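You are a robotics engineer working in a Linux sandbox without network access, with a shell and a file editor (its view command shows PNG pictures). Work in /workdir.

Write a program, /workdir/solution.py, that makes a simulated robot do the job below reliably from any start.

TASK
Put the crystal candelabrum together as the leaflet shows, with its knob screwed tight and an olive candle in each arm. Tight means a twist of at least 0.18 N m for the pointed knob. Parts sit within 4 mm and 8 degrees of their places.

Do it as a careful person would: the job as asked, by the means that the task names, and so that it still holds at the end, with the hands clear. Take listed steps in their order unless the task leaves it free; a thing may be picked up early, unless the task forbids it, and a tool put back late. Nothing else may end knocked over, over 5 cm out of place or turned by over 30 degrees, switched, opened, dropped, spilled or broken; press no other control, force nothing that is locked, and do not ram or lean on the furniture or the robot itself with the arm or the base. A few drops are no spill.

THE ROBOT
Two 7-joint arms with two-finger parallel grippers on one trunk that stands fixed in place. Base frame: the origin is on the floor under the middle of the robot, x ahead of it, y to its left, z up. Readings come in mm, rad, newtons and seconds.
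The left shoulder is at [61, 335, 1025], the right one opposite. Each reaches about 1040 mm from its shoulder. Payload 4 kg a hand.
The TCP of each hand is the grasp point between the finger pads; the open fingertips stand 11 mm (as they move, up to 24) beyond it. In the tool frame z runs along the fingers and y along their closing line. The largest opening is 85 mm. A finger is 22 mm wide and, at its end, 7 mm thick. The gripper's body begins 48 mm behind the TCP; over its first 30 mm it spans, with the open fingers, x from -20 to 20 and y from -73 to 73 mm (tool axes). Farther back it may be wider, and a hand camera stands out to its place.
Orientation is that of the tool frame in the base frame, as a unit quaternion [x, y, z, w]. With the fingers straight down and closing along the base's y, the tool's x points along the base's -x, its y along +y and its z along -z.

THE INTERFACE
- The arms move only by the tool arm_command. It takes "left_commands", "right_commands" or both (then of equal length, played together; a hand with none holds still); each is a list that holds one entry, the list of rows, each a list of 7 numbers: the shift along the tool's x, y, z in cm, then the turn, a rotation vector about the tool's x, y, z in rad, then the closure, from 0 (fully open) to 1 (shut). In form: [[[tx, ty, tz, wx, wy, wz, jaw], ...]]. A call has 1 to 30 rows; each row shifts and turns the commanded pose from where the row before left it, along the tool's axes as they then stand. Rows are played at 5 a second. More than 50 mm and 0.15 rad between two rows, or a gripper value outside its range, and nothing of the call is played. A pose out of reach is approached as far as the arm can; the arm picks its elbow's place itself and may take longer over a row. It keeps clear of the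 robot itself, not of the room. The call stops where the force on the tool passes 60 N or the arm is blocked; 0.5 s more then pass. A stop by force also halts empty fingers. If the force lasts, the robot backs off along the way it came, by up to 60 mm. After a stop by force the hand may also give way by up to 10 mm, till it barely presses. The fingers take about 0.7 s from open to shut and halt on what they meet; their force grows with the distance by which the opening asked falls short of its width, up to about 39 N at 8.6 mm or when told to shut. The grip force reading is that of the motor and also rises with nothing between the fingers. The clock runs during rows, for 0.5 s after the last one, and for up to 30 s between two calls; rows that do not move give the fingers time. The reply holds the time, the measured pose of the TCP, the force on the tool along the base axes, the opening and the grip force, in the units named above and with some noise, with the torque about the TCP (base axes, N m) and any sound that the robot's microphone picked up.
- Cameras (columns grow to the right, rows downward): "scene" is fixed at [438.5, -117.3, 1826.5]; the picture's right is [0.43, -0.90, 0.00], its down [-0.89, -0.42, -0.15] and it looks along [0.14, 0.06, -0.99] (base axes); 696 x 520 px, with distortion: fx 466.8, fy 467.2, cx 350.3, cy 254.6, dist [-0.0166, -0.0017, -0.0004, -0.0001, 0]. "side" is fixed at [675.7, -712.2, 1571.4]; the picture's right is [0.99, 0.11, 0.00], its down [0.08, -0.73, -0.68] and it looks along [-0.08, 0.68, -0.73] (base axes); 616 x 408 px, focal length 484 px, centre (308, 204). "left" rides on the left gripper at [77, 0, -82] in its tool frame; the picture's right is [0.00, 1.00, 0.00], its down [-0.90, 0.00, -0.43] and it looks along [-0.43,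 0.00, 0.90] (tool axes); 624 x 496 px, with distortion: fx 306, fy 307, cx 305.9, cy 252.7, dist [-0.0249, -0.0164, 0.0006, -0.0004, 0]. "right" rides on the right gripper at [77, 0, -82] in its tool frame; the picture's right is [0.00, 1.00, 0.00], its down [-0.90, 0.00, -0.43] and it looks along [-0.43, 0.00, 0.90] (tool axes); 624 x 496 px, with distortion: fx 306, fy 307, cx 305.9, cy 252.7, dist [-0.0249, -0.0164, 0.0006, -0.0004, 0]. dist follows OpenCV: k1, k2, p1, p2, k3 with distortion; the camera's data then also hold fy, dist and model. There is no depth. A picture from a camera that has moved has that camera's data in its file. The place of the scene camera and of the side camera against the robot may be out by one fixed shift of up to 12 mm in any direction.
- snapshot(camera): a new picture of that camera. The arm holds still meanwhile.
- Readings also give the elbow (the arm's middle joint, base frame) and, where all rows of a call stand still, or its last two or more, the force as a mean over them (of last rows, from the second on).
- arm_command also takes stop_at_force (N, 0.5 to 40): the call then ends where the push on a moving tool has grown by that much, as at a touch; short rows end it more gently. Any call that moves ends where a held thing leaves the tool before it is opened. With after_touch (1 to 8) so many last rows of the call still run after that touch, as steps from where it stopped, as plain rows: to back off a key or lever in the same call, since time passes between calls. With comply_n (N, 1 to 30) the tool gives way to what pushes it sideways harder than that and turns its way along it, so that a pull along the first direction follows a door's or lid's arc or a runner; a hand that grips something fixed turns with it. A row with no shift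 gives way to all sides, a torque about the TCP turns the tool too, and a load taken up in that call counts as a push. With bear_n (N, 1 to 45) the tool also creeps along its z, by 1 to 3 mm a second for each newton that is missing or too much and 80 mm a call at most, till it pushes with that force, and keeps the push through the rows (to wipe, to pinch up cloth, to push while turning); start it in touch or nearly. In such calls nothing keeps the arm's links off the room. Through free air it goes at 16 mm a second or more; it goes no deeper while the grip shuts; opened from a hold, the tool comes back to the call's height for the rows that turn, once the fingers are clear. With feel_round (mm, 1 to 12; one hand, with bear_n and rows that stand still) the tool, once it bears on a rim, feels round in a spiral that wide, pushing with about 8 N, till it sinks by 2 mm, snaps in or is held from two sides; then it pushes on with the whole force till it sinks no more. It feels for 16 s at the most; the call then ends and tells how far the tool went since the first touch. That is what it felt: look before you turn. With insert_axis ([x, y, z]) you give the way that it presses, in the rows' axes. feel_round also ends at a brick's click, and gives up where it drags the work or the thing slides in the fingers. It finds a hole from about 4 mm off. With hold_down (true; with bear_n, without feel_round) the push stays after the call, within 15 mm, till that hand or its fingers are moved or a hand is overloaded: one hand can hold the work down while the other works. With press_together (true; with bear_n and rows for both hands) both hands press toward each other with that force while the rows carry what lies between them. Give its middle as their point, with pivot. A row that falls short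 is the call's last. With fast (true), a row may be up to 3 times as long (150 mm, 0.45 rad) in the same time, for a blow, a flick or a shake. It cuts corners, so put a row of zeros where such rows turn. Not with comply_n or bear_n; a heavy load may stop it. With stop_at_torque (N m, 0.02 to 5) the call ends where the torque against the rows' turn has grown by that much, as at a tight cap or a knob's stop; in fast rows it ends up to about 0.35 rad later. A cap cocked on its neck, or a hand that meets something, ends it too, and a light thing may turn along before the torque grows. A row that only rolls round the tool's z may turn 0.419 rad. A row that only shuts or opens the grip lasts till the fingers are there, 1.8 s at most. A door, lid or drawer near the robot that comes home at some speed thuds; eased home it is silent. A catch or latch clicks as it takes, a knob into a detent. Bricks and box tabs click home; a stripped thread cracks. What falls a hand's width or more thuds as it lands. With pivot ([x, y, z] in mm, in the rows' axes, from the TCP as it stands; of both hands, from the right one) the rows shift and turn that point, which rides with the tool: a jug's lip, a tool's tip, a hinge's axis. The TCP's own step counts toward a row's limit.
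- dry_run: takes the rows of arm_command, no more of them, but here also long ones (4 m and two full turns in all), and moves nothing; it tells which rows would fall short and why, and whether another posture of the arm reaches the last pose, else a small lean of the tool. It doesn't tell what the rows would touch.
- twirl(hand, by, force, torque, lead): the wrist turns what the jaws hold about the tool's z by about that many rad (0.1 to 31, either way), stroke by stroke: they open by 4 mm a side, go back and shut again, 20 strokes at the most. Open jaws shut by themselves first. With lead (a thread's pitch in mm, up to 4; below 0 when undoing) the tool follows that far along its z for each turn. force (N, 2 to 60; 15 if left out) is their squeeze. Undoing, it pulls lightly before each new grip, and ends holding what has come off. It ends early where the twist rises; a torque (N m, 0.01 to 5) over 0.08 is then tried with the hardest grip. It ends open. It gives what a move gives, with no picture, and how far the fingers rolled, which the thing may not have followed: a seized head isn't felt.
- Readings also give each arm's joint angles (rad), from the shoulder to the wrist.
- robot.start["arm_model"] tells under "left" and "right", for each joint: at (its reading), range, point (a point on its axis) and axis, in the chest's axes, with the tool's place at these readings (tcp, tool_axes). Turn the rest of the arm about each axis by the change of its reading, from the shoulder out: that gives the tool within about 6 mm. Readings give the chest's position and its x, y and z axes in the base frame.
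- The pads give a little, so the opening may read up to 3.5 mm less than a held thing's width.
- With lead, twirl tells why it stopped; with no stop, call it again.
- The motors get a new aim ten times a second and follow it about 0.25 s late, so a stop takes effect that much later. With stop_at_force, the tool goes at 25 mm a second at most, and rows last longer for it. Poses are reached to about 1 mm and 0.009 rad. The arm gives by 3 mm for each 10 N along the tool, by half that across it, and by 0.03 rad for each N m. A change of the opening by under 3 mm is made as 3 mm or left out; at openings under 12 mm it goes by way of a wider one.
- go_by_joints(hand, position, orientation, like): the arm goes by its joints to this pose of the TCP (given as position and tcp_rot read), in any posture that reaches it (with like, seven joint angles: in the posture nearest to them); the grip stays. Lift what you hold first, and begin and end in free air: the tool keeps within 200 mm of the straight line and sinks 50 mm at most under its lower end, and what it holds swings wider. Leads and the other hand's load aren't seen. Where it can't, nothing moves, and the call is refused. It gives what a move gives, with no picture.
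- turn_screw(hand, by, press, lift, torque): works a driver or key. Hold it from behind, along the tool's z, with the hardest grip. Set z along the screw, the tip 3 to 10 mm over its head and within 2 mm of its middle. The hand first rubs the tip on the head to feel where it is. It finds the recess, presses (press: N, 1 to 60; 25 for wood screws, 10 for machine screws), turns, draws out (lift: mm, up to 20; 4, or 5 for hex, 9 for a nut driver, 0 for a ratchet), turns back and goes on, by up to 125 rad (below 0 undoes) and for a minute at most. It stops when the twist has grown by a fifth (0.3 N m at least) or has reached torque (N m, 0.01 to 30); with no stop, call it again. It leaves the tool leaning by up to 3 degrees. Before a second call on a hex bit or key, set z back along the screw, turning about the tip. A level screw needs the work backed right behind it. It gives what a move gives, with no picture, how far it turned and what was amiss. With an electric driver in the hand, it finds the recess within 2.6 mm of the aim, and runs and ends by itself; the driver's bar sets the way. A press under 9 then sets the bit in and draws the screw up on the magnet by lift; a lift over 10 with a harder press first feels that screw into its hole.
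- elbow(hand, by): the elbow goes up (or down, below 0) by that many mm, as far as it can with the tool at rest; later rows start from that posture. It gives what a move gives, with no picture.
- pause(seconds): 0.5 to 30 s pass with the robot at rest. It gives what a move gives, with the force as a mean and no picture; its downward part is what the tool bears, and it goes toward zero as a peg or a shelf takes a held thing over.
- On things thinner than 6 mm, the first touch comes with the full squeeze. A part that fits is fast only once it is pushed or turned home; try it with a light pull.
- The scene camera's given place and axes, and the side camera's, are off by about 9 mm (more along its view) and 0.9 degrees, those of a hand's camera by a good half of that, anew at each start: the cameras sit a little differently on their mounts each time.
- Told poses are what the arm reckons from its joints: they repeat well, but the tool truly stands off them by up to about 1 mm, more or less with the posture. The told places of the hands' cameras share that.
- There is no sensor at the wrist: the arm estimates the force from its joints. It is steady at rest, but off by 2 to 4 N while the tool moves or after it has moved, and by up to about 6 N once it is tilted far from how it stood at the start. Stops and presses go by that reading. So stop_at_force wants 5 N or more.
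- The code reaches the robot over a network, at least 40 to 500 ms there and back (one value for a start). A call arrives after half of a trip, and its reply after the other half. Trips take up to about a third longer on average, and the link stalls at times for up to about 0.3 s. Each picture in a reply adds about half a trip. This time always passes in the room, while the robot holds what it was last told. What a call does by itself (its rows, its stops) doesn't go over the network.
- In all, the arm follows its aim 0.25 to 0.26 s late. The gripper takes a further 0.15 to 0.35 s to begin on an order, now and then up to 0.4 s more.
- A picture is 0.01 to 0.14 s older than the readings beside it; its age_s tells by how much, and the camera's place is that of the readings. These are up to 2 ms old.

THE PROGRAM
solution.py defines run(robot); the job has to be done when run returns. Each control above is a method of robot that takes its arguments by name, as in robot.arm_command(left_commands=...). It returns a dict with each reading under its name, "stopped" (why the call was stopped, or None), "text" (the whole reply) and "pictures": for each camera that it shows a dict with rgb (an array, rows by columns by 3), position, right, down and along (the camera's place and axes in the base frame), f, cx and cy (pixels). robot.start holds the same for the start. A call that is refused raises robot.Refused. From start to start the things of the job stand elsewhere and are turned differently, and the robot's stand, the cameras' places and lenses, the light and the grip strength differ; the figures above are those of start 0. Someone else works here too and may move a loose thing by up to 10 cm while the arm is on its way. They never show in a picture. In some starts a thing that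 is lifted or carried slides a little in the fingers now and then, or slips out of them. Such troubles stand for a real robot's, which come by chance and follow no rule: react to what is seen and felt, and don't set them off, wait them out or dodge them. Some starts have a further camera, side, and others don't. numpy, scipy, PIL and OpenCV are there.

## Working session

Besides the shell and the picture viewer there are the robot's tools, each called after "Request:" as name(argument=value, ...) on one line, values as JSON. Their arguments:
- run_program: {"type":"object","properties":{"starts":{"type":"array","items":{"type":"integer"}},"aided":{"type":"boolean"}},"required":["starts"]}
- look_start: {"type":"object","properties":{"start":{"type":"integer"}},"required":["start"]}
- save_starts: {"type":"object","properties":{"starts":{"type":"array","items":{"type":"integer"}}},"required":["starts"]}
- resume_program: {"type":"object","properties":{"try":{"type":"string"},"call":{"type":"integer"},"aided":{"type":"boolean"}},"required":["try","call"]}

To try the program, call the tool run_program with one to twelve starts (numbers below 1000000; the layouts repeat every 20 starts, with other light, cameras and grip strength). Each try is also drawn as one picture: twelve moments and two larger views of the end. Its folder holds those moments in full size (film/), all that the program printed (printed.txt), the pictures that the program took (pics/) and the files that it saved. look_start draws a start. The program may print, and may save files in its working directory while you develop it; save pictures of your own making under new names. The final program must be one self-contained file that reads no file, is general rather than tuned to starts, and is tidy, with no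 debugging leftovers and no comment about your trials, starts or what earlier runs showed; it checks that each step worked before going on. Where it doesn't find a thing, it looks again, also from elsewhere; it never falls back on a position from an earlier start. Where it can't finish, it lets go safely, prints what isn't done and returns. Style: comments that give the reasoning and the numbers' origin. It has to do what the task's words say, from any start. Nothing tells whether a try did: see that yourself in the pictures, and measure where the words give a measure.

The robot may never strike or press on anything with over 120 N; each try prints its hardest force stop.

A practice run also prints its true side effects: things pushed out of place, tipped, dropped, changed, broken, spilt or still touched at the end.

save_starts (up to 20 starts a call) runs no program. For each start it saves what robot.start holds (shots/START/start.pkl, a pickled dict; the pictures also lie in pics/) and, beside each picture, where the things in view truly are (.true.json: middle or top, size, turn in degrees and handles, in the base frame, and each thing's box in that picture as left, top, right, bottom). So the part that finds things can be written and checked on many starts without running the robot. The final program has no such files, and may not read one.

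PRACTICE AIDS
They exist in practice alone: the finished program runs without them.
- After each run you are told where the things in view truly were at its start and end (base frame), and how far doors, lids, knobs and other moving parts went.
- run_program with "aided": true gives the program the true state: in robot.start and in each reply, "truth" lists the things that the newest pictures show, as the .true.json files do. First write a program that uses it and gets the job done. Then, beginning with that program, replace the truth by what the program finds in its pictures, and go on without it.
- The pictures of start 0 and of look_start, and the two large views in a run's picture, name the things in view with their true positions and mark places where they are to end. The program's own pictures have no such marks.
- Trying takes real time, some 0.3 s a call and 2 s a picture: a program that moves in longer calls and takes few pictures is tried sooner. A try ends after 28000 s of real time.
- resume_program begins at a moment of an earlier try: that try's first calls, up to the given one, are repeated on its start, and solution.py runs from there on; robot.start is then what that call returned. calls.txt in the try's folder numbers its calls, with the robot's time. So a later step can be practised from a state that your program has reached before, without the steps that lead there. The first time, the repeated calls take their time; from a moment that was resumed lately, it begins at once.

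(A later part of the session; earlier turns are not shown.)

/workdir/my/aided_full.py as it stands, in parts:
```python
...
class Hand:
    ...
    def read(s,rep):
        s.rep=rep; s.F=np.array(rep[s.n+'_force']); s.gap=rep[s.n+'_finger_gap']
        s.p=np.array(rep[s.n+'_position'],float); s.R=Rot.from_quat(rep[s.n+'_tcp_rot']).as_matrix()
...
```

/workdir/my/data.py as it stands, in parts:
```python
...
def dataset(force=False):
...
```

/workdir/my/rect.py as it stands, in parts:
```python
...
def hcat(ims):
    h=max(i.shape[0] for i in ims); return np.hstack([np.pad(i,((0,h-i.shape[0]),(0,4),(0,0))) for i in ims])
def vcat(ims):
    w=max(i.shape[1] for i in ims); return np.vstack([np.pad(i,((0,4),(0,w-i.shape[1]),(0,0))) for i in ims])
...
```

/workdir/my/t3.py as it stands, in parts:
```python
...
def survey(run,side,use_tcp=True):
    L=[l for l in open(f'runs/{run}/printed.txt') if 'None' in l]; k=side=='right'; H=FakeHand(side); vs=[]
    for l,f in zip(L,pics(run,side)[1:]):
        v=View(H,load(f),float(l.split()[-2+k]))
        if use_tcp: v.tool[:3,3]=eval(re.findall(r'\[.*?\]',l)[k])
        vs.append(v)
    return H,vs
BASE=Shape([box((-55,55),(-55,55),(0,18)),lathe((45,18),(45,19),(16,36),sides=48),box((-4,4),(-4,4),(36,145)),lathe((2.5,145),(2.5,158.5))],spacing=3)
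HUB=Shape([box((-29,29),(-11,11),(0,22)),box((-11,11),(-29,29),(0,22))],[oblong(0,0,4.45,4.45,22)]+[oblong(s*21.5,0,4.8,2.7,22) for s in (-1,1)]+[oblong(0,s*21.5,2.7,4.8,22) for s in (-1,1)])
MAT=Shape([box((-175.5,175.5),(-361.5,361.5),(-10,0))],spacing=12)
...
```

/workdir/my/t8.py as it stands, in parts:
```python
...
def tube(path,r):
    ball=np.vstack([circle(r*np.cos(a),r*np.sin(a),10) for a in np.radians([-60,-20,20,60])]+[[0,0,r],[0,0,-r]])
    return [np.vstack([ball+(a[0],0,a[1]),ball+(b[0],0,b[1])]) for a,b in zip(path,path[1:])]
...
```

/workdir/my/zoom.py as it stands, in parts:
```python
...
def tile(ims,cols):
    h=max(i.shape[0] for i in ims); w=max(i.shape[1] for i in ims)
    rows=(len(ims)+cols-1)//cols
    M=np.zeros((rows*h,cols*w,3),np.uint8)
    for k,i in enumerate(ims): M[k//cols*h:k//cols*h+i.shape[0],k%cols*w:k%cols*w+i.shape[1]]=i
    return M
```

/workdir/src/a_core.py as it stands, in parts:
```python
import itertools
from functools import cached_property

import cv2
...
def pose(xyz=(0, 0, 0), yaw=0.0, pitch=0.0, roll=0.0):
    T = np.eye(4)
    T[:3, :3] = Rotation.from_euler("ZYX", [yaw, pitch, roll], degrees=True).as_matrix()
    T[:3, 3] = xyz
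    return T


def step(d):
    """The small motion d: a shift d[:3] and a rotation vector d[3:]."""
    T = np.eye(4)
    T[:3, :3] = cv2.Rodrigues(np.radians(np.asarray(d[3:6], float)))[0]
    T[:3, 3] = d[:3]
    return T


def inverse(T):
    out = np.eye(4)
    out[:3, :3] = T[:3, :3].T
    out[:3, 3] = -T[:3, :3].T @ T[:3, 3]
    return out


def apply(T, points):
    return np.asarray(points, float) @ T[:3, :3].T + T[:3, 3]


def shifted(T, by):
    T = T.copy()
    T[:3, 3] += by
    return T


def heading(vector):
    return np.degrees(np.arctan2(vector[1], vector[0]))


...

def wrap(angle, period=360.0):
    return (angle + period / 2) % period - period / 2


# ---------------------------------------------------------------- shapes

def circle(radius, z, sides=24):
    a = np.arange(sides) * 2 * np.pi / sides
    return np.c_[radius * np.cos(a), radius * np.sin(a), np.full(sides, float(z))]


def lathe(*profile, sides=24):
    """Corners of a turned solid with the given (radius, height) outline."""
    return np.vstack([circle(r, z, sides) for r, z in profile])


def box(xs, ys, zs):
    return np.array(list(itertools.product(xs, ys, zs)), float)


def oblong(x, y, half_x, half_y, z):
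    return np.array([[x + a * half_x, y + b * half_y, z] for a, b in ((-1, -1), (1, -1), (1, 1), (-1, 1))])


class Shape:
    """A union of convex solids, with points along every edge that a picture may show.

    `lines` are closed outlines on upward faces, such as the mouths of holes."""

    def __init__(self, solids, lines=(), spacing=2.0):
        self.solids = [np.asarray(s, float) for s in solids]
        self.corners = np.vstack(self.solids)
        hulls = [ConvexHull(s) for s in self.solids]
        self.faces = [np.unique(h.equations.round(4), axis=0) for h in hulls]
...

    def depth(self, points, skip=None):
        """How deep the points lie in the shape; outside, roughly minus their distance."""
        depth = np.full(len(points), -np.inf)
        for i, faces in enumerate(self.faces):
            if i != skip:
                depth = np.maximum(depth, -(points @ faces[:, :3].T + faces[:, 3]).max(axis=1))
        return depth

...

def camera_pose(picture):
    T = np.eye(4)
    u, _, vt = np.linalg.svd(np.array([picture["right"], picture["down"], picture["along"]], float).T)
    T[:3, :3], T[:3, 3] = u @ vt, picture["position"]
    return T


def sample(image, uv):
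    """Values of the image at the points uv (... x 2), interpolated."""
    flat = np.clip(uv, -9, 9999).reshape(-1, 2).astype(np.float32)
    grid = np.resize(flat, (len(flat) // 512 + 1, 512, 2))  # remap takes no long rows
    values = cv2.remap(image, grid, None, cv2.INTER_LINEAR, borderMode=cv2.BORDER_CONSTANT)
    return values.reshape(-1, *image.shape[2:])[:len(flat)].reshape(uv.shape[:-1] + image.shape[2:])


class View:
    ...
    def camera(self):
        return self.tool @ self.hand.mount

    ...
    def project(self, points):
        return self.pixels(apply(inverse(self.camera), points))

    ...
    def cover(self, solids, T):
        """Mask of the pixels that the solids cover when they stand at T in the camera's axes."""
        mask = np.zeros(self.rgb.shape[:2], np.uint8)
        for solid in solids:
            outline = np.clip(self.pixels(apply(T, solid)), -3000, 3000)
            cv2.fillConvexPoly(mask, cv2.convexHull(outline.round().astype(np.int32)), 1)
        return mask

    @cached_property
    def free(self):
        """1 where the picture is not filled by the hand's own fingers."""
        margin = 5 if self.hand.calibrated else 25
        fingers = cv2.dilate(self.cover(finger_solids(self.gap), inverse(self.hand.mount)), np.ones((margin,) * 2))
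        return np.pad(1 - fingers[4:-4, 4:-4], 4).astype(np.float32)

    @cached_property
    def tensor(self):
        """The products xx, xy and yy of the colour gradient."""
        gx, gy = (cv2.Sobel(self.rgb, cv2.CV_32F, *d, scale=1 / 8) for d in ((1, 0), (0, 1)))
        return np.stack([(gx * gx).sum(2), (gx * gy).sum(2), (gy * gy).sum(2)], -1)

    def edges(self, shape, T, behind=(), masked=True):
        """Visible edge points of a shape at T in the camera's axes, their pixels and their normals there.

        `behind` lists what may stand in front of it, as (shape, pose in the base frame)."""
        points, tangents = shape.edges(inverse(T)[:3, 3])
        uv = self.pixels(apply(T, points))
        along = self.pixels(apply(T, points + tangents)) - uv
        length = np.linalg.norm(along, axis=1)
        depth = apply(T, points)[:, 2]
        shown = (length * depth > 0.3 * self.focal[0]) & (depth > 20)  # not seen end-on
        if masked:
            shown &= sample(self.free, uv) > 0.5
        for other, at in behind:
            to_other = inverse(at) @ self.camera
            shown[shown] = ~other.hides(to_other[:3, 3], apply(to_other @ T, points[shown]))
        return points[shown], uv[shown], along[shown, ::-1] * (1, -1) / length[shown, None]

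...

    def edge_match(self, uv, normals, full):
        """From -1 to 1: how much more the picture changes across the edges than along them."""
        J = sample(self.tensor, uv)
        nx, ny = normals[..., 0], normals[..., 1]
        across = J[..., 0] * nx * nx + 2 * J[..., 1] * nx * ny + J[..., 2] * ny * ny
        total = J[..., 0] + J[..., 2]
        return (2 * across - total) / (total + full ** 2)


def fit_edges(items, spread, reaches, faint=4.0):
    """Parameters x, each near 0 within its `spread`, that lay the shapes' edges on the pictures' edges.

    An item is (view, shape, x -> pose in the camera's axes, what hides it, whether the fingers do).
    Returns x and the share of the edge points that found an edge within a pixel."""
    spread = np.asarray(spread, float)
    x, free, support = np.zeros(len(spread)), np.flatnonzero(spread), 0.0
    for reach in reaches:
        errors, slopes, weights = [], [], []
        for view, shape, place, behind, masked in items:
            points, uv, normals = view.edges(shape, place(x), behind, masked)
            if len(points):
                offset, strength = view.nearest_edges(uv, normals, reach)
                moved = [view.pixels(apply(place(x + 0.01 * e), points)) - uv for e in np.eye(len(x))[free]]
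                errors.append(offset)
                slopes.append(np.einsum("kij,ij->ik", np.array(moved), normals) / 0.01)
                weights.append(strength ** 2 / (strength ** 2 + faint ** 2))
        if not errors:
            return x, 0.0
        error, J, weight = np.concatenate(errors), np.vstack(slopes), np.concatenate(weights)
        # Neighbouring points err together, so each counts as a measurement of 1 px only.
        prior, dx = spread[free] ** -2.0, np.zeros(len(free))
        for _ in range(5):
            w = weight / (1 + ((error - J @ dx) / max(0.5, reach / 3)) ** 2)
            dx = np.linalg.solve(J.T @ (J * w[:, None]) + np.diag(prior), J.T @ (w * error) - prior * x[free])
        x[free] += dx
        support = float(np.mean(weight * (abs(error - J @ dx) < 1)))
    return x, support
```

View /workdir/my/a.png

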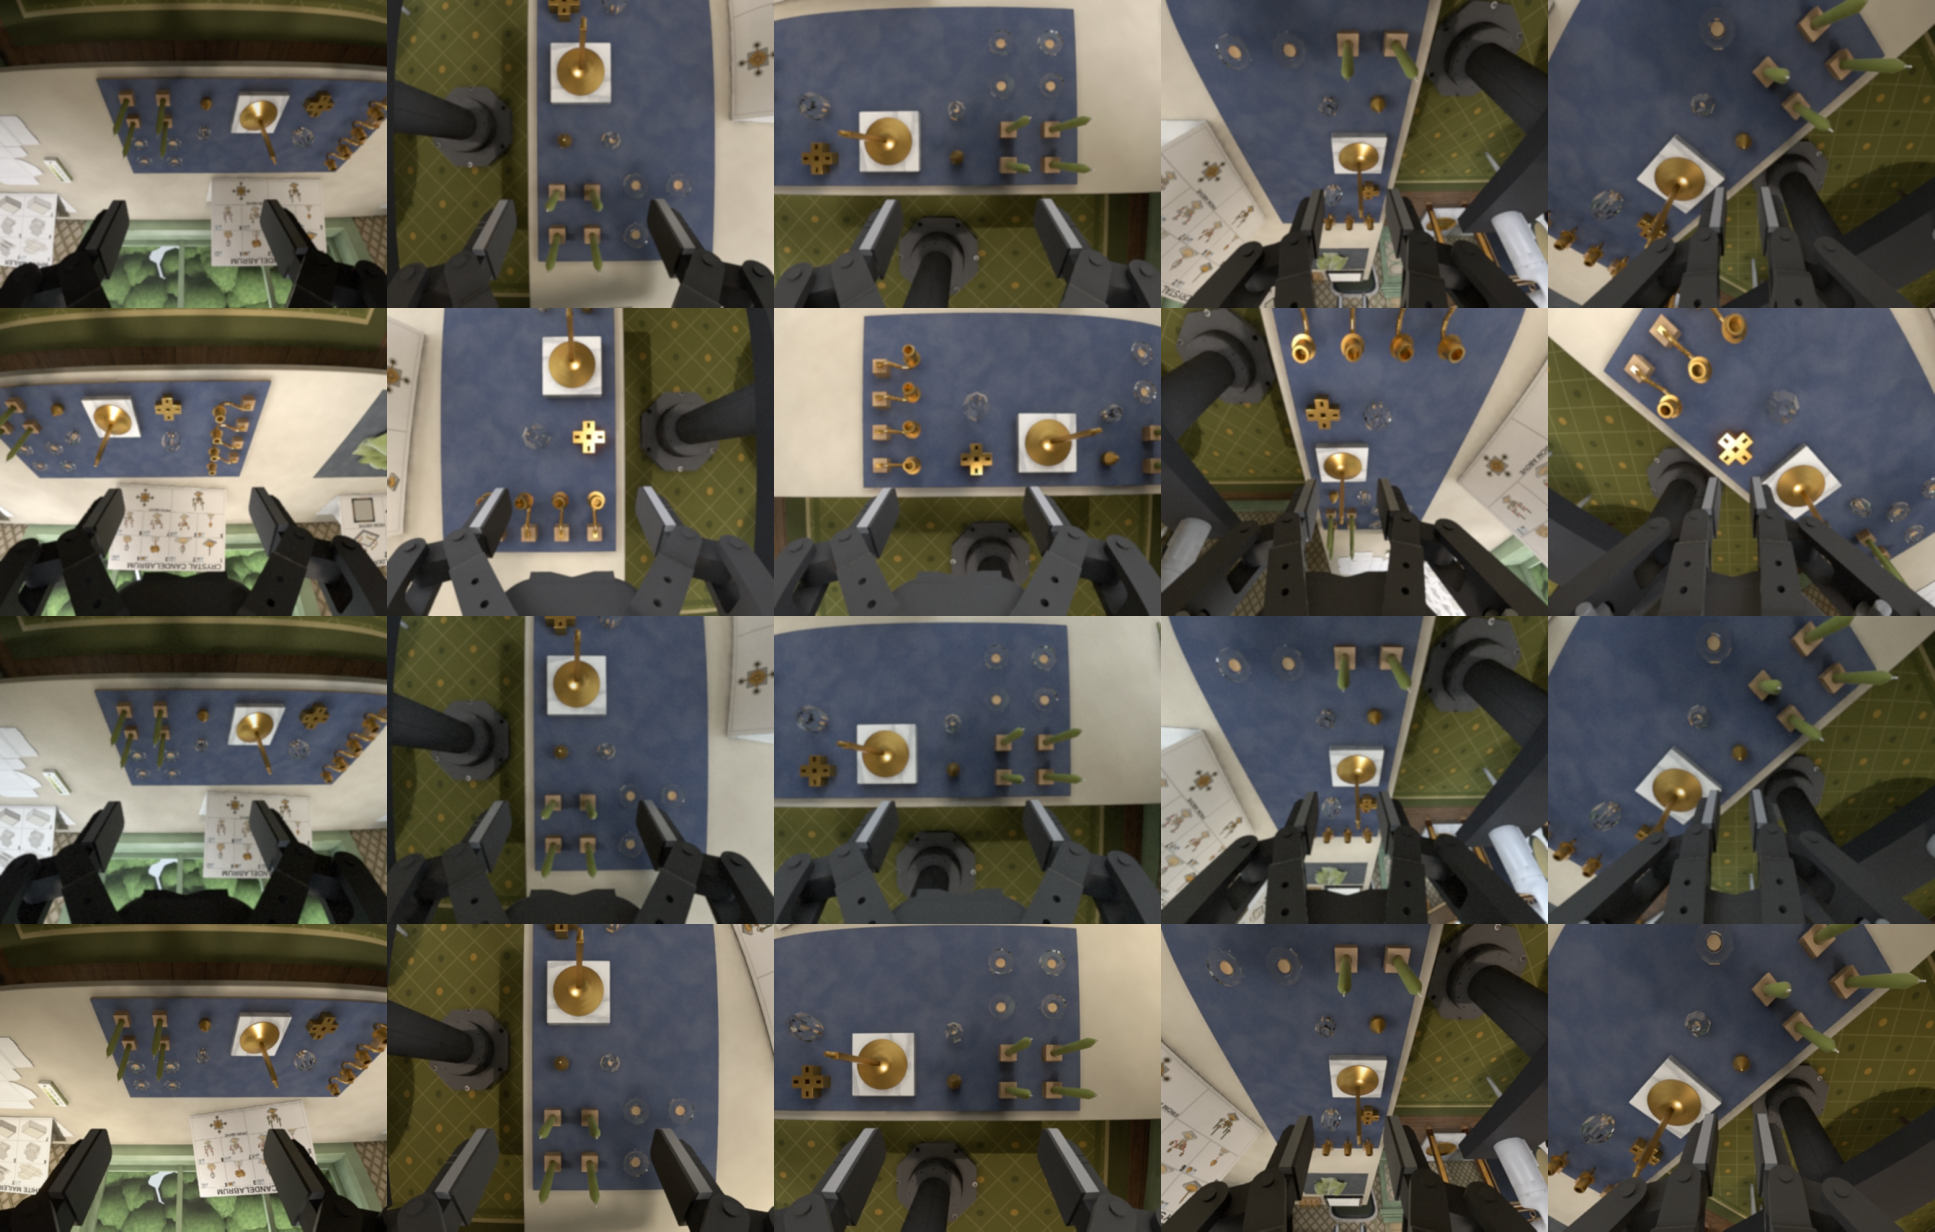

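```bash
cd /workdir && python3 - <<'EOF'
import re
s=open('src/a_core.py').read()
s=s.replace('''import itertools
from functools import cached_property
''','''import heapq
import itertools
from dataclasses import dataclass
from functools import cache, cached_property
''')
s=s.replace('''def wrap(angle, period=360.0):
    return (angle + period / 2) % period - period / 2
''','''def wrap(angle, period=360.0):
    return (angle + period / 2) % period - period / 2


def ramp(value, zero, one):
    return np.clip((value - zero) / (one - zero), 0, 1)


def lattice(*axes):
    return np.stack(np.meshgrid(*axes, indexing="ij"), -1)


def disc(radius):
    return cv2.getStructuringElement(cv2.MORPH_ELLIPSE, (2 * round(radius) + 1,) * 2)
''')
s=s.replace('''class Shape:
    """A union''','''def tube(path, radius):
    """One solid for each stretch of a bent rod that runs through these (x, z)."""
    ball = lathe(*[(radius * np.cos(a), radius * np.sin(a)) for a in np.radians([-80, -50, -17, 17, 50, 80])], sides=10)
    return [np.vstack([ball + (a[0], 0, a[1]), ball + (b[0], 0, b[1])]) for a, b in zip(path, path[1:])]


class Shape:
    """A union''')
s=s.replace('''    def edges(self, shape, T, behind=(), masked=True):''','''    @cached_property
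    def colours(self):
        """How much each pixel looks like each of COLOURS, from 0 to 1.

        Logarithms of colour ratios hardly change with the light. Red to blue is -0.3 for the mat, 0.1 to 0.3 for
        plinth and table, and over 0.55 for wood, brass and wax; green to red is 0 for wax, -0.2 or less for the others.
        Glass has no colour: it shows as fine edges on the mat that belong to nothing else."""
        r, g, b = np.log(self.rgb + 4).transpose(2, 0, 1)
        brightness = self.rgb.mean(axis=2)
        yellow = ramp(r - b, 0.3, 0.5)
        olive = yellow * ramp(g - r, -0.13, -0.06) * ramp(brightness, 190, 150)
        pale = ramp(brightness, 90, 125) * (1 - yellow)
        opaque = cv2.dilate(np.maximum(cv2.erode(pale, disc(3)), cv2.erode(yellow, disc(1))), disc(7))
        glitter = ramp(np.sqrt(self.tensor[..., 0] + self.tensor[..., 2]) / (brightness + 20), 0.015, 0.06)
        maps = [yellow - olive, olive, glitter * (1 - opaque), pale, ramp(r - b, -0.03, -0.18)]
        return (np.dstack(maps) * self.free[..., None]).astype(np.float32)

    def edges(self, shape, T, behind=(), masked=True):''')
s=s.replace('''def camera_pose(picture):''','''COLOURS = BRASS, OLIVE, GLASS, PALE, BLUE = range(5)  # wood counts as brass


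def camera_pose(picture):''')
open('src/a_core.py','w').write(s)
EOF
cat > src/b_parts.py <<'EOF'


# ---------------------------------------------------------------- the kit
# All sizes were measured in close pictures. Each part has its origin in the middle of its underside and z along
# its axis; the base's origin lies on the mat.

def lying(height, roll=0.0, pitch=90.0):
    """The pose of a part on its side, rolled so that one pair of its flats stands upright."""
    return pose((0, 0, height), pitch=pitch) @ pose(yaw=roll)


@dataclass(eq=False)
class Kind:
    name: str
    count: int
    shape: Shape
    colour: int
    period: float  # it looks the same when turned by this much about its axis
    flat: float  # direction across one pair of the faces that the pads can hold
    width: float  # finger gap with these faces held
    opening: float  # finger gap for getting round it
    hold: tuple  # the point that goes between the pads
    floor: float  # the fingertips stay above this level of the part
    tilt: float  # the tool's tilt at which the camera sees best where the part goes
    travel: float  # how far it slides from first touch to its seat
    laid: np.ndarray  # its pose over the mat as it is laid out
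    fallen: tuple = ()  # its other poses of rest
    stand: Shape = None  # what holds it as it is laid out


BASE = Shape([box((-55, 55), (-55, 55), (0, 18)), lathe((45, 18), (45, 19), (16, 36), sides=48),
              box((-4, 4), (-4, 4), (36, 145)), lathe((2.5, 145), (2.5, 158.5))], spacing=3)
BLOCK = Shape([lathe((17, 0), (17, 22), sides=12)])  # encloses a square wooden block at any turn
SLOT_RADIUS, CUP_RADIUS = 21.5, 65.0  # stem to slot, and tenon to cup
FLANGE, CUP_FLOOR, CUP_RIM = 46.0, 49.0, 71.0  # levels of an arm
CUP_SOLIDS = [lathe((10.4, FLANGE), (10.4, CUP_RIM)), lathe((15, FLANGE - 2), (15, FLANGE))]
CUP = Shape(CUP_SOLIDS, [circle(6.7, CUP_RIM)], spacing=1.2)

LARGE_BEAD = Kind("large bead", 1, Shape([lathe((15, 0), (24, 15), (24, 37), (15, 52), sides=8)]), GLASS,
                  period=45, flat=22.5, width=44.3, opening=66, hold=(0, 0, 27), floor=2, tilt=30, travel=122.5,
                  laid=pose(), fallen=(lying(22.2, 22.5),))
SMALL_BEAD = Kind("small bead", 1, Shape([lathe((10.4, 0), (16.5, 10.5), (16.5, 25.5), (10.4, 36), sides=8)]), GLASS,
                  period=45, flat=22.5, width=30.3, opening=52, hold=(0, 0, 18), floor=2, tilt=20, travel=48.5,
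                  laid=pose(), fallen=(lying(15.2, 22.5),))
HUB = Kind("hub", 1, Shape([box((-29, 29), (-11, 11), (0, 22)), box((-11, 11), (-29, 29), (0, 22))],
                           [oblong(0, 0, 4.45, 4.45, 22)]
                           + [oblong(s * SLOT_RADIUS, 0, 4.8, 2.7, 22) for s in (-1, 1)]
                           + [oblong(0, s * SLOT_RADIUS, 2.7, 4.8, 22) for s in (-1, 1)], spacing=1.5), BRASS,
           period=90, flat=0, width=58, opening=76, hold=(0, 0, 12), floor=2, tilt=25, travel=70.5, laid=pose())
KNOB = Kind("knob", 1, Shape([lathe((13.5, 0), (13.5, 16), (0.4, 36), sides=12)]), BRASS,
            period=30, flat=15, width=26.2, opening=46, hold=(0, 0, 12), floor=2.5, tilt=0, travel=6.5,
            laid=pose(), fallen=(lying(13.0, 15), lying(19.8, 15, 123)))
ARM = Kind("arm", 4, Shape([solid + (CUP_RADIUS, 0, 0) for solid in CUP_SOLIDS]
                           + [box((-4.5, 4.5), (-2.5, 2.5), (0, 19.3)), box((-5.8, 5.8), (-4, 4), (19.3, 27.3))]
                           + tube([(0, 24.5), (14.5, 30.2), (21.7, 25.5), (39.4, 11.7), (53.9, 12), (64.7, 22.6),
                                   (CUP_RADIUS, 41)], 3.4), [circle(6.7, CUP_RIM) + (CUP_RADIUS, 0, 0)]), BRASS,
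           period=360, flat=0, width=20.8, opening=42, hold=(CUP_RADIUS, 0, 58), floor=FLANGE + 2, tilt=10,
           travel=19.3, laid=pose((0, 0, 3.2), pitch=2.7),  # it sags by the play of its tenon
           fallen=tuple(pose((0, 0, 3), pitch=-8, roll=s * 86) for s in (-1, 1)), stand=BLOCK)
RING = Kind("ring", 4, Shape([lathe((16.6, 0), (24, 9.5), (24, 10), sides=12)], [circle(12.2, 10, 12)]), GLASS,
            period=30, flat=15, width=46.4, opening=66, hold=(0, 0, 5), floor=1.5, tilt=10,
            travel=CUP_RIM - FLANGE, laid=pose())
CANDLE = Kind("candle", 4, Shape([lathe((6.5, 0), (6.5, 113), (1.5, 125)), lathe((0.7, 125), (0.7, 131), sides=8)]),
              OLIVE, period=15, flat=0, width=12.9, opening=36, hold=(0, 0, 85), floor=30, tilt=15,
              travel=CUP_RIM - CUP_FLOOR, laid=pose(), fallen=(lying(6.5),), stand=BLOCK)
# Things on stands come first, so that their wooden blocks are not taken for brass parts.
KINDS = (CANDLE, ARM, HUB, KNOB, LARGE_BEAD, SMALL_BEAD, RING)
EOF
sed -i 's/^HUB=Shape/HUB0=Shape/; s/^BASE=Shape/BASE0=Shape/' my/t3.py
cat > my/t12.py <<'EOF'
from data import *
D=dataset()
def volume(views,xs,ys,zs):
    grid=lattice(xs,ys,zs); tot=0; seen=0
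    for v in views:
        uv=v.project(grid); tot=tot+np.concatenate([sample(np.ascontiguousarray(v.colours[...,:3]),uv),sample(np.ascontiguousarray(v.colours[...,3:]),uv)],-1); seen=seen+sample(v.free,uv)
    return tot/np.maximum(seen,2)[...,None]
ims=[]
for run in ('012_start23','012_start24','012_start25'):
    vs=[D[run,s][k] for s in ('left','right') for k in (1,2,4,5)]
    t=time.time(); V=volume(vs,np.arange(480,900,3.),np.arange(-420,420,3.),745+np.array([6,20,60.])); print(time.time()-t)
    for k in range(3): ims.append(cv2.resize((V[:,:,k,:3][...,::-1]*255*np.array([1.6,1,1])).clip(0,255).astype(np.uint8),None,fx=2.2,fy=2.2))
v=D['012_start24','right'][2]; v2=D['012_start23','left'][5]
cv2.imwrite('my/a.png',vcat([tile(ims,3),hcat([(v.colours[...,2::-1]*255).astype(np.uint8),(v2.colours[...,2::-1]*255).astype(np.uint8),(v2.colours[...,[4,3,0]]*255).astype(np.uint8)])]))
EOF
python3 my/t12.py
```

```text
0.4661860466003418
0.4454638957977295
0.4447178840637207
```

View /workdir/my/a.png

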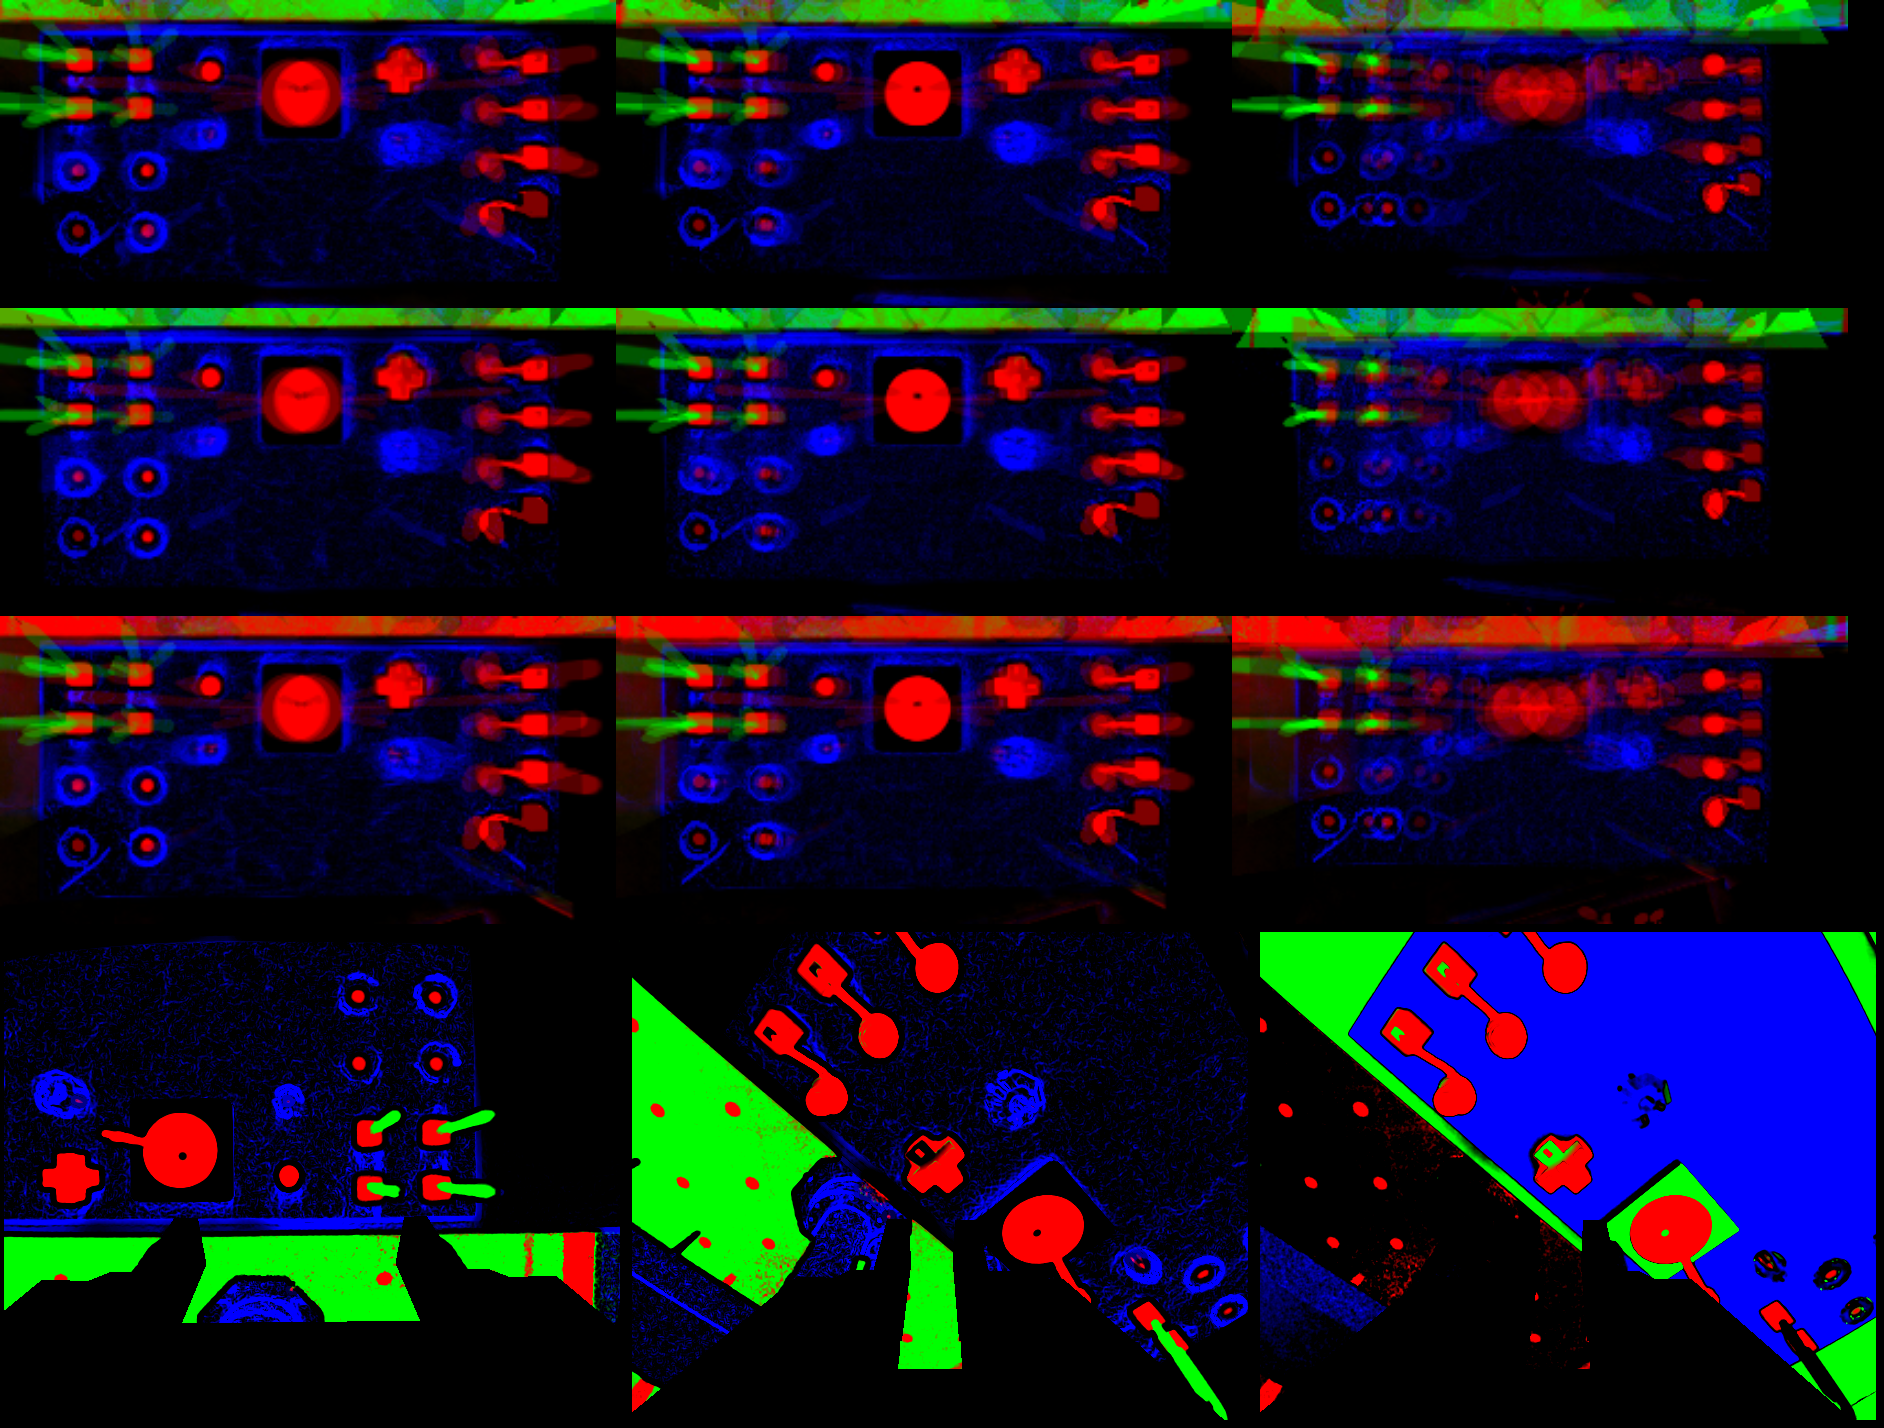

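```bash
cd /workdir && cat > src/d_find.py <<'EOF'


# ---------------------------------------------------------------- finding things

CELL = 3.0  # mm, of the grids on which things are searched
LEVELS = np.arange(3.0, 125, 7)  # heights over the mat at which colours are collected


@dataclass(eq=False)
class Thing:
    kind: Kind
    at: np.ndarray
    score: float = 1.0

    @property
    def middle(self):
        return apply(self.at, self.kind.shape.middle)


def colour_grid(views, points):
    """The colours at these points in space, averaged over the pictures that show them."""
    total, seen = 0, 0
    for view in views:
        uv = view.project(points)
        total = total + np.concatenate([sample(view.colours[..., :3], uv), sample(view.colours[..., 3:], uv)], -1)
        seen = seen + sample(view.free, uv)
    return total / np.maximum(seen, min(2, len(views)))[..., None]


def turned(pattern, yaw):
    middle = (len(pattern) - 1) / 2
    return cv2.warpAffine(pattern, cv2.getRotationMatrix2D((middle, middle), yaw, 1), pattern.shape)


def correlate(layers, patterns, yaw):
    return sum(cv2.filter2D(layer, -1, turned(pattern, yaw), borderType=cv2.BORDER_CONSTANT)
               for layer, pattern in zip(layers, patterns))


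def find_base(views):
    """The rough pose of the base: a brass disc on a pale square on blue, at the height where all pictures agree."""
    xs, ys, offsets = np.arange(350, 1000, 5.0), np.arange(-550, 550, 5.0), np.arange(-100, 101, 5.0)
    cells = lattice(offsets, offsets)
    radius, side = np.linalg.norm(cells, axis=2), abs(cells).max(axis=2)
    patterns = [(m / m.sum() / 3).astype(np.float32) for m in (radius < 44, (radius > 47) & (side < 55),
                                                               (side > 57) & (side < 70))]
    best = 0.6, None  # the leaflet's drawings and the like reach 0.45
    for z in np.arange(600, 950, 5.0):
        colours = colour_grid(views, lattice(xs, ys, [z])[:, :, 0])
        for yaw in range(-45, 45, 10):
            score = correlate([colours[..., c] for c in (BRASS, PALE, BLUE)], patterns, yaw)
            i, j = np.unravel_index(score.argmax(), score.shape)
            if score[i, j] > best[0]:
                best = score[i, j], pose((xs[i], ys[j], z - 18), yaw)
    return best[1]


@cache
def patterns_of(kind, rest):
    """For each of LEVELS that the part reaches: plus where it is, minus in a shell round it."""
    T = (kind.laid, *kind.fallen)[rest]
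    corners = apply(T, kind.shape.corners)
    cells = np.ceil((np.linalg.norm(corners[:, :2], axis=1).max() + 10) / CELL)
    offsets = np.arange(-cells, cells + 1) * CELL
    points = lattice(offsets, offsets, LEVELS[LEVELS < corners[:, 2].max() + 1])
    depth = kind.shape.depth(apply(inverse(T), points.reshape(-1, 3))).reshape(points.shape[:3])
    inside, shell = depth > -2, (depth < -4) & (depth > -10)
    return (inside / inside.sum() - shell / shell.sum()).astype(np.float32).transpose(2, 0, 1)


def edge_scores(views, shape, T, shifts, behind=()):
    """How well the pictures show the shape's edges when it stands at T plus each of these small shifts."""
    total, count = np.zeros(len(shifts)), 0
    middle = apply(T, shape.middle)
    for view in views:
        _, uv, normals = view.edges(shape, inverse(view.camera) @ T, behind)
        moves = view.project(middle + shifts) - view.project(middle)
        if len(uv):
            total += view.edge_match(uv + moves[:, None], normals).sum(axis=1)
            count += len(uv)
    return total / max(count, 30)


def refine(views, shape, T, spread, behind=(), reaches=(4, 3, 2, 2)):
    """The pose near T at which the shape fits the pictures; spread is given along and about the base frame's axes."""
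    def moved(x):
        return pose(T[:3, 3]) @ step(x) @ pose(-T[:3, 3]) @ T

    items = [(v, shape, lambda x, to=inverse(v.camera): to @ moved(x), behind, True) for v in views]
    return moved(fit_edges(items, spread, reaches))


def locate(views, kind, T, within, turn, behind=()):
    """The part as the pictures show it, looked for within so many mm and degrees of T."""
    offsets = np.arange(-within, within + 0.1, 1.5)
    shifts = lattice(offsets, offsets, [0.0]).reshape(-1, 3)
    best = -1, T
    for yaw in np.linspace(-turn, turn, 1 + 2 * int(np.ceil(turn / 5))):
        trial = shifted(pose(yaw=yaw) @ shifted(T, -T[:3, 3]), T[:3, 3])
        scores = edge_scores(views, kind.shape, trial, shifts, behind)
        if scores.max() > best[0]:
            best = scores.max(), shifted(trial, shifts[scores.argmax()])
    # What lies on its side may rest on something, and a candle may lean in its block.
    fallen = T[2, 2] < 0.8
    lean = 2.0 if fallen or kind is CANDLE else 0.0
    T = refine(views, kind.shape, best[1], [2, 2, 2 * fallen, lean, lean, 3], behind)
    return Thing(kind, T, edge_scores(views, kind.shape, T, np.zeros((1, 3)), behind)[0])


def closest(views, point, count):
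    """The nearest pictures that show this point."""
    showing = [v for v in views if sample(v.free, v.project(point)[None])[0] > 0.5]
    return sorted(showing, key=lambda v: np.linalg.norm(v.camera[:3, 3] - point))[:count]


def overlap(shape, T, others):
    """Whether a good part of the shape lies inside the others, given as (shape, pose)."""
    points = apply(T, shape.filling)
    inside = np.zeros(len(points), bool)
    for other, at in others:
        if np.linalg.norm(at[:2, 3] - T[:2, 3]) < 200:
            inside |= other.depth(apply(inverse(at), points)) > -1
    return inside.mean() > 0.2


class Search:
    """Looks for loose parts in an area of the table, given as a convex outline."""

    def __init__(self, views, outline, level):
        self.views, self.level = views, level
        low, high = outline.min(axis=0), outline.max(axis=0)
        self.xs, self.ys = (np.arange(a - 60, b + 60, CELL) for a, b in zip(low, high))
        self.grid = colour_grid(views, lattice(self.xs, self.ys, level + LEVELS))
        self.area = np.zeros(self.grid.shape[:2], np.uint8)
        cv2.fillConvexPoly(self.area, ((outline - low + 60) / CELL)[:, ::-1].round().astype(np.int32), 1)

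    def candidates(self, kind, rest, count):
        """Poses at which the part's colour fills its shape best."""
        T = (kind.laid, *kind.fallen)[rest]
        yaws = np.arange(0, 360 if rest else kind.period if kind.period > 45 else 1, 12)
        layers = np.ascontiguousarray(self.grid[..., kind.colour].transpose(2, 0, 1))
        scores = np.array([correlate(layers, patterns_of(kind, rest), yaw) for yaw in yaws])
        best = scores.max(axis=0) * self.area
        peaks = np.argwhere((best == cv2.dilate(best, disc(4))) & (best > 0.08))
        for i, j in sorted(peaks, key=lambda p: -best[tuple(p)])[:count]:
            yield best[i, j], pose((self.xs[i], self.ys[j], self.level), yaws[scores[:, i, j].argmax()]) @ T

    def find(self, kind, count, taken, fallen):
        """Up to count parts of this kind, clear of what is taken; with fallen, in any of their poses of rest."""
        found = []
        for rest in range(1 + len(kind.fallen) * fallen):
            trials = [c for c in self.candidates(kind, rest, 30) if not overlap(kind.shape, c[1], taken)]
            for filled, T in trials[:count + 3]:
                views = closest(self.views, apply(T, kind.shape.middle), 4)
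                turn = 8 if rest or kind.period > 45 else kind.period / 2 * (kind is not CANDLE)
                thing = locate(views, kind, T, 6, turn)
                thing.filled = filled
                found.append(thing)
        chosen = []
        for thing in sorted(found, key=lambda t: -t.score):
            if not overlap(kind.shape, thing.at, taken + [(kind.shape, t.at) for t in chosen]):
                chosen.append(thing)
        return chosen
EOF
python3 - <<'EOF'
s=open('/workdir/src/a_core.py').read()
s=s.replace('''    def depth(self, points, skip=None):''','''    @cached_property
    def filling(self):
        """Points that fill the shape evenly."""
        low, high = self.corners.min(axis=0), self.corners.max(axis=0)
        pitch = np.prod(high - low) ** (1 / 3) / 9
        points = lattice(*[np.arange(a + pitch / 2, b, pitch) for a, b in zip(low, high)]).reshape(-1, 3)
        return points[self.depth(points) > 0]

    @cached_property
    def middle(self):
        return self.filling.mean(axis=0)

    def depth(self, points, skip=None):''')
s=s.replace("def edge_match(self, uv, normals, full):","def edge_match(self, uv, normals):").replace("(total + full ** 2)","(total + FAINT ** 2)")
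s=s.replace("def fit_edges(items, spread, reaches, faint=4.0):","def fit_edges(items, spread, reaches):").replace("faint ** 2","FAINT ** 2")
s=s.replace('''the fingers do).
    Returns x and the share of the edge points that found an edge within a pixel."""''','''the fingers do)."""''')
s=s.replace("x, free, support = np.zeros(len(spread)), np.flatnonzero(spread), 0.0","x, free = np.zeros(len(spread)), np.flatnonzero(spread)").replace("            return x, 0.0\n","            break\n").replace('''        support = float(np.mean(weight * (abs(error - J @ dx) < 1)))
    return x, support''','''    return x''')
s=s.replace("COLOURS = BRASS","FAINT = 4.0  # levels per pixel: a gentler slope is mostly grain or the mat's pattern\nCOLOURS = BRASS")
open('/workdir/src/a_core.py','w').write(s)
EOF
cat > my/t13.py <<'EOF'
from data import *
D=dataset()
TR={'candle':[(x,y) for x in (560,625) for y in (-230,-310)],'arm':[(x,304) for x in (565,627,689,751)],'hub':[(575,125)],'knob':[(575,-135)],'large bead':[(670,125)],'small bead':[(660,-135)],'ring':[(x,y) for x in (710,792) for y in (-220,-315)]}
for run in ('012_start23','012_start24','012_start25'):
    t=time.time()
    for k in (0,2):
        vs=[]
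        for s in ('left','right'):
            H,w=survey(run,s); vs.append(w[k])
        B=find_base(vs); print(run,'base',B[:3,3],heading(B[:,0]),round(time.time()-t,1))
    vs=[D[run,s][k] for s in ('left','right') for k in (1,2,3,4,5)]; B=vs[0].hand.base
    t=time.time(); S=Search(vs,oblong(694,-10,175,361,0)[:,:2],B[2,3]); print('grid',round(time.time()-t,1))
    taken=[(BASE,B)]
    for kind in KINDS:
        t=time.time(); F=S.find(kind,kind.count,taken,False); out=[]
        for f in F:
            d=min((f.at[:2,3]-p for p in TR[kind.name]),key=np.linalg.norm)
            out.append(('%.1f,%.1f y%.0f'%(*d,wrap(heading(f.at[:,0])+90,kind.period)) if np.linalg.norm(d)<9 else 'X')+' s%.2f f%.2f'%(f.score,f.filled))
        print('  ',kind.name,round(time.time()-t,1),' | '.join(out))
        for f in F[:kind.count]: taken+=[(kind.shape,f.at)]+([(kind.stand,pose((*f.at[:2,3],B[2,3])))] if kind.stand else [])
EOF
python3 my/t13.py
```

```text
012_start23 base [610. -10. 747.] 5.0 5.0
012_start23 base [600. -10. 747.] -5.0 10.2
grid 1.1
   candle 0.2 1.2,0.1 y1 s0.50 f0.44 | 1.6,1.1 y-1 s0.49 f0.42 | 2.2,1.1 y0 s0.46 f0.38 | X s0.44 f0.15 | 1.1,-0.4 y0 s0.43 f0.43 | X s0.25 f0.13
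   arm 1.1 0.7,0.7 y0 s0.75 f0.44 | 1.1,0.6 y0 s0.74 f0.41 | 2.1,0.8 y-0 s0.71 f0.48
   hub 0.2 1.2,-0.2 y-0 s0.76 f0.64 | X s0.07 f0.31 | X s0.06 f0.39 | X s0.01 f0.30
   knob 0.1 0.6,0.9 y-4 s0.52 f0.63 | X s0.30 f0.55 | X s0.25 f0.31 | X s0.16 f0.51
   large bead 0.2 1.5,-0.3 y-0 s0.42 f0.29 | X s0.15 f0.15 | X s0.13 f0.14 | X s0.11 f0.32
   small bead 0.1 0.9,0.3 y0 s0.38 f0.29 | X s0.20 f0.20 | X s0.16 f0.20 | X s0.06 f0.18
   ring 0.2 X s0.11 f0.18 | X s0.09 f0.20 | X s0.08 f0.14 | X s0.06 f0.17 | X s0.01 f0.15 | X s-0.02 f0.17
012_start24 base [610. -15. 732.] -5.0 5.4
012_start24 base [610.  -5. 737.] 5.0 10.9
grid 1.1
   candle 0.2 -0.2,-1.4 y0 s0.48 f0.47 | -0.7,1.0 y0 s0.45 f0.38 | -0.2,1.8 y-1 s0.44 f0.47 | -1.0,0.5 y-0 s0.43 f0.45 | X s0.36 f0.14 | X s0.13 f0.10 | X s0.10 f0.08
   arm 1.0 -0.4,0.7 y-0 s0.72 f0.44 | 0.1,0.8 y-0 s0.70 f0.42 | 2.4,0.7 y-2 s0.69 f0.47
   hub 0.2 -0.4,0.0 y-0 s0.73 f0.66 | X s0.08 f0.32 | X s0.03 f0.27 | X s-0.00 f0.37
   knob 0.1 -1.5,0.7 y-1 s0.51 f0.59 | X s0.37 f0.59 | X s0.25 f0.29 | X s0.14 f0.32
   large bead 0.2 0.0,-0.0 y-0 s0.40 f0.27 | X s0.14 f0.34 | X s0.10 f0.17 | X s0.01 f0.16
   small bead 0.2 -0.9,0.2 y-0 s0.38 f0.32 | X s0.19 f0.24 | X s0.16 f0.24 | X s0.08 f0.24
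   ring 0.2 X s0.13 f0.16 | X s0.11 f0.19 | X s0.06 f0.22 | X s0.05 f0.19 | X s0.04 f0.17 | X s-0.03 f0.17
012_start25 base [600.  -5. 747.] 5.0 5.3
012_start25 base [605.  -5. 757.] -5.0 10.7
grid 1.0
   candle 0.2 -0.7,-0.4 y0 s0.58 f0.45 | -0.0,-0.8 y0 s0.49 f0.43 | 0.4,0.8 y-0 s0.49 f0.42 | 0.2,0.7 y2 s0.49 f0.45 | X s0.23 f0.13 | X s0.11 f0.09
   arm 1.0 -0.9,0.7 y0 s0.77 f0.44 | -0.5,0.6 y0 s0.72 f0.42 | -0.2,0.8 y-0 s0.72 f0.47
   hub 0.3 -0.8,-0.3 y-0 s0.79 f0.70 | X s0.08 f0.35 | X s0.05 f0.27 | X s0.03 f0.38
   knob 0.1 -0.6,0.6 y-4 s0.57 f0.63 | X s0.37 f0.56 | X s0.26 f0.35 | X s0.09 f0.32
   large bead 0.2 -0.5,-0.1 y-0 s0.42 f0.25 | X s0.17 f0.13 | X s0.16 f0.31
   small bead 0.1 -0.1,0.1 y1 s0.42 f0.27 | X s0.21 f0.21 | X s0.13 f0.19 | X s0.07 f0.17
   ring 0.2 X s0.13 f0.15 | X s0.13 f0.12 | X s0.09 f0.17 | X s0.08 f0.13 | X s0.06 f0.13 | X s0.06 f0.21 | X s-0.01 f0.12
```

```bash
cd /workdir && python3 - <<'EOF'
s=open('/workdir/src/d_find.py').read()
s=s.replace('''    inside, shell = depth > -2, (depth < -4) & (depth > -10)
''','''    inside, shell = depth > -2, (depth < -4) & (depth > -10)
    if kind is RING:  # only its rim shows
        radius = np.linalg.norm(points[..., :2], axis=-1)
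        inside, shell = abs(radius - 21) < 4.5, abs(radius - 31) < 3.5
''').replace("trials[:count + 3]","trials[:count + 5]")
open('/workdir/src/d_find.py','w').write(s)
s=open('my/t13.py').read()
s=s.replace("for k in (0,2):","for k in ():").replace("        print('  ',kind.name","        if kind is ARM: print([(round(f,2),T[:2,3].round(),round(heading(T[:,0]))) for f,T in S.candidates(ARM,0,8)])\n        print('  ',kind.name")
open('my/t13.py','w').write(s)
EOF
python3 my/t13.py | grep -v "candle\|hub\|knob\|bead"
```

```text
grid 1.1
[(np.float32(0.48), array([759., 307.]), -96), (np.float32(0.44), array([561., 304.]), -84), (np.float32(0.43), array([819., 238.]), 180), (np.float32(0.42), array([816., 223.]), 168), (np.float32(0.42), array([813., 265.]), -156), (np.float32(0.41), array([636., 304.]), -96), (np.float32(0.41), array([636., 235.]), 180), (np.float32(0.41), array([786., 178.]), 120)]
   arm 1.8 0.7,0.7 y0 s0.75 f0.44 | 1.1,0.6 y0 s0.74 f0.41 | 2.1,0.8 y-0 s0.71 f0.48
   ring 0.2 0.3,1.6 y1 s0.36 f0.34 | 1.3,0.5 y1 s0.34 f0.33 | 1.0,0.3 y-1 s0.30 f0.24 | 1.1,0.5 y1 s0.28 f0.30 | X s0.11 f0.12 | X s0.09 f0.13 | X s0.04 f0.15 | X s0.03 f0.13 | X s-0.00 f0.12
grid 1.0
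[(np.float32(0.47), array([756., 307.]), -96), (np.float32(0.44), array([558., 304.]), -84), (np.float32(0.44), array([573., 304.]), -96), (np.float32(0.43), array([633., 235.]), 180), (np.float32(0.43), array([816., 238.]), 180), (np.float32(0.42), array([681., 304.]), -84), (np.float32(0.42), array([696., 304.]), -96), (np.float32(0.42), array([531., 178.]), 60)]
   arm 1.8 -0.4,0.7 y-0 s0.72 f0.44 | 0.1,0.8 y-0 s0.70 f0.42 | 2.4,0.7 y-2 s0.69 f0.47
   ring 0.2 -1.7,0.1 y-4 s0.32 f0.28 | -2.4,1.1 y-4 s0.30 f0.35 | -1.7,0.6 y0 s0.28 f0.20 | -1.4,0.2 y3 s0.27 f0.26 | X s0.05 f0.15 | X s0.05 f0.13 | X s0.04 f0.14 | X s0.02 f0.14
grid 0.9
[(np.float32(0.47), array([756., 307.]), -96), (np.float32(0.44), array([558., 304.]), -84), (np.float32(0.42), array([816., 238.]), 180), (np.float32(0.42), array([681., 304.]), -84), (np.float32(0.41), array([633., 235.]), 180), (np.float32(0.41), array([816., 223.]), 168), (np.float32(0.41), array([531., 178.]), 60), (np.float32(0.41), array([633., 304.]), -96)]
   arm 1.7 -0.9,0.7 y0 s0.77 f0.44 | -0.5,0.6 y-0 s0.76 f0.41 | -0.5,0.6 y0 s0.72 f0.42 | -0.2,0.8 y-0 s0.72 f0.47
   ring 0.3 0.2,-0.3 y-0 s0.49 f0.35 | 0.4,-0.6 y0 s0.43 f0.38 | -0.3,-0.2 y-1 s0.43 f0.27 | 0.1,-0.3 y1 s0.41 f0.35 | X s0.09 f0.15 | X s0.06 f0.14 | X s0.06 f0.13 | X s0.06 f0.14 | X s0.05 f0.11
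```

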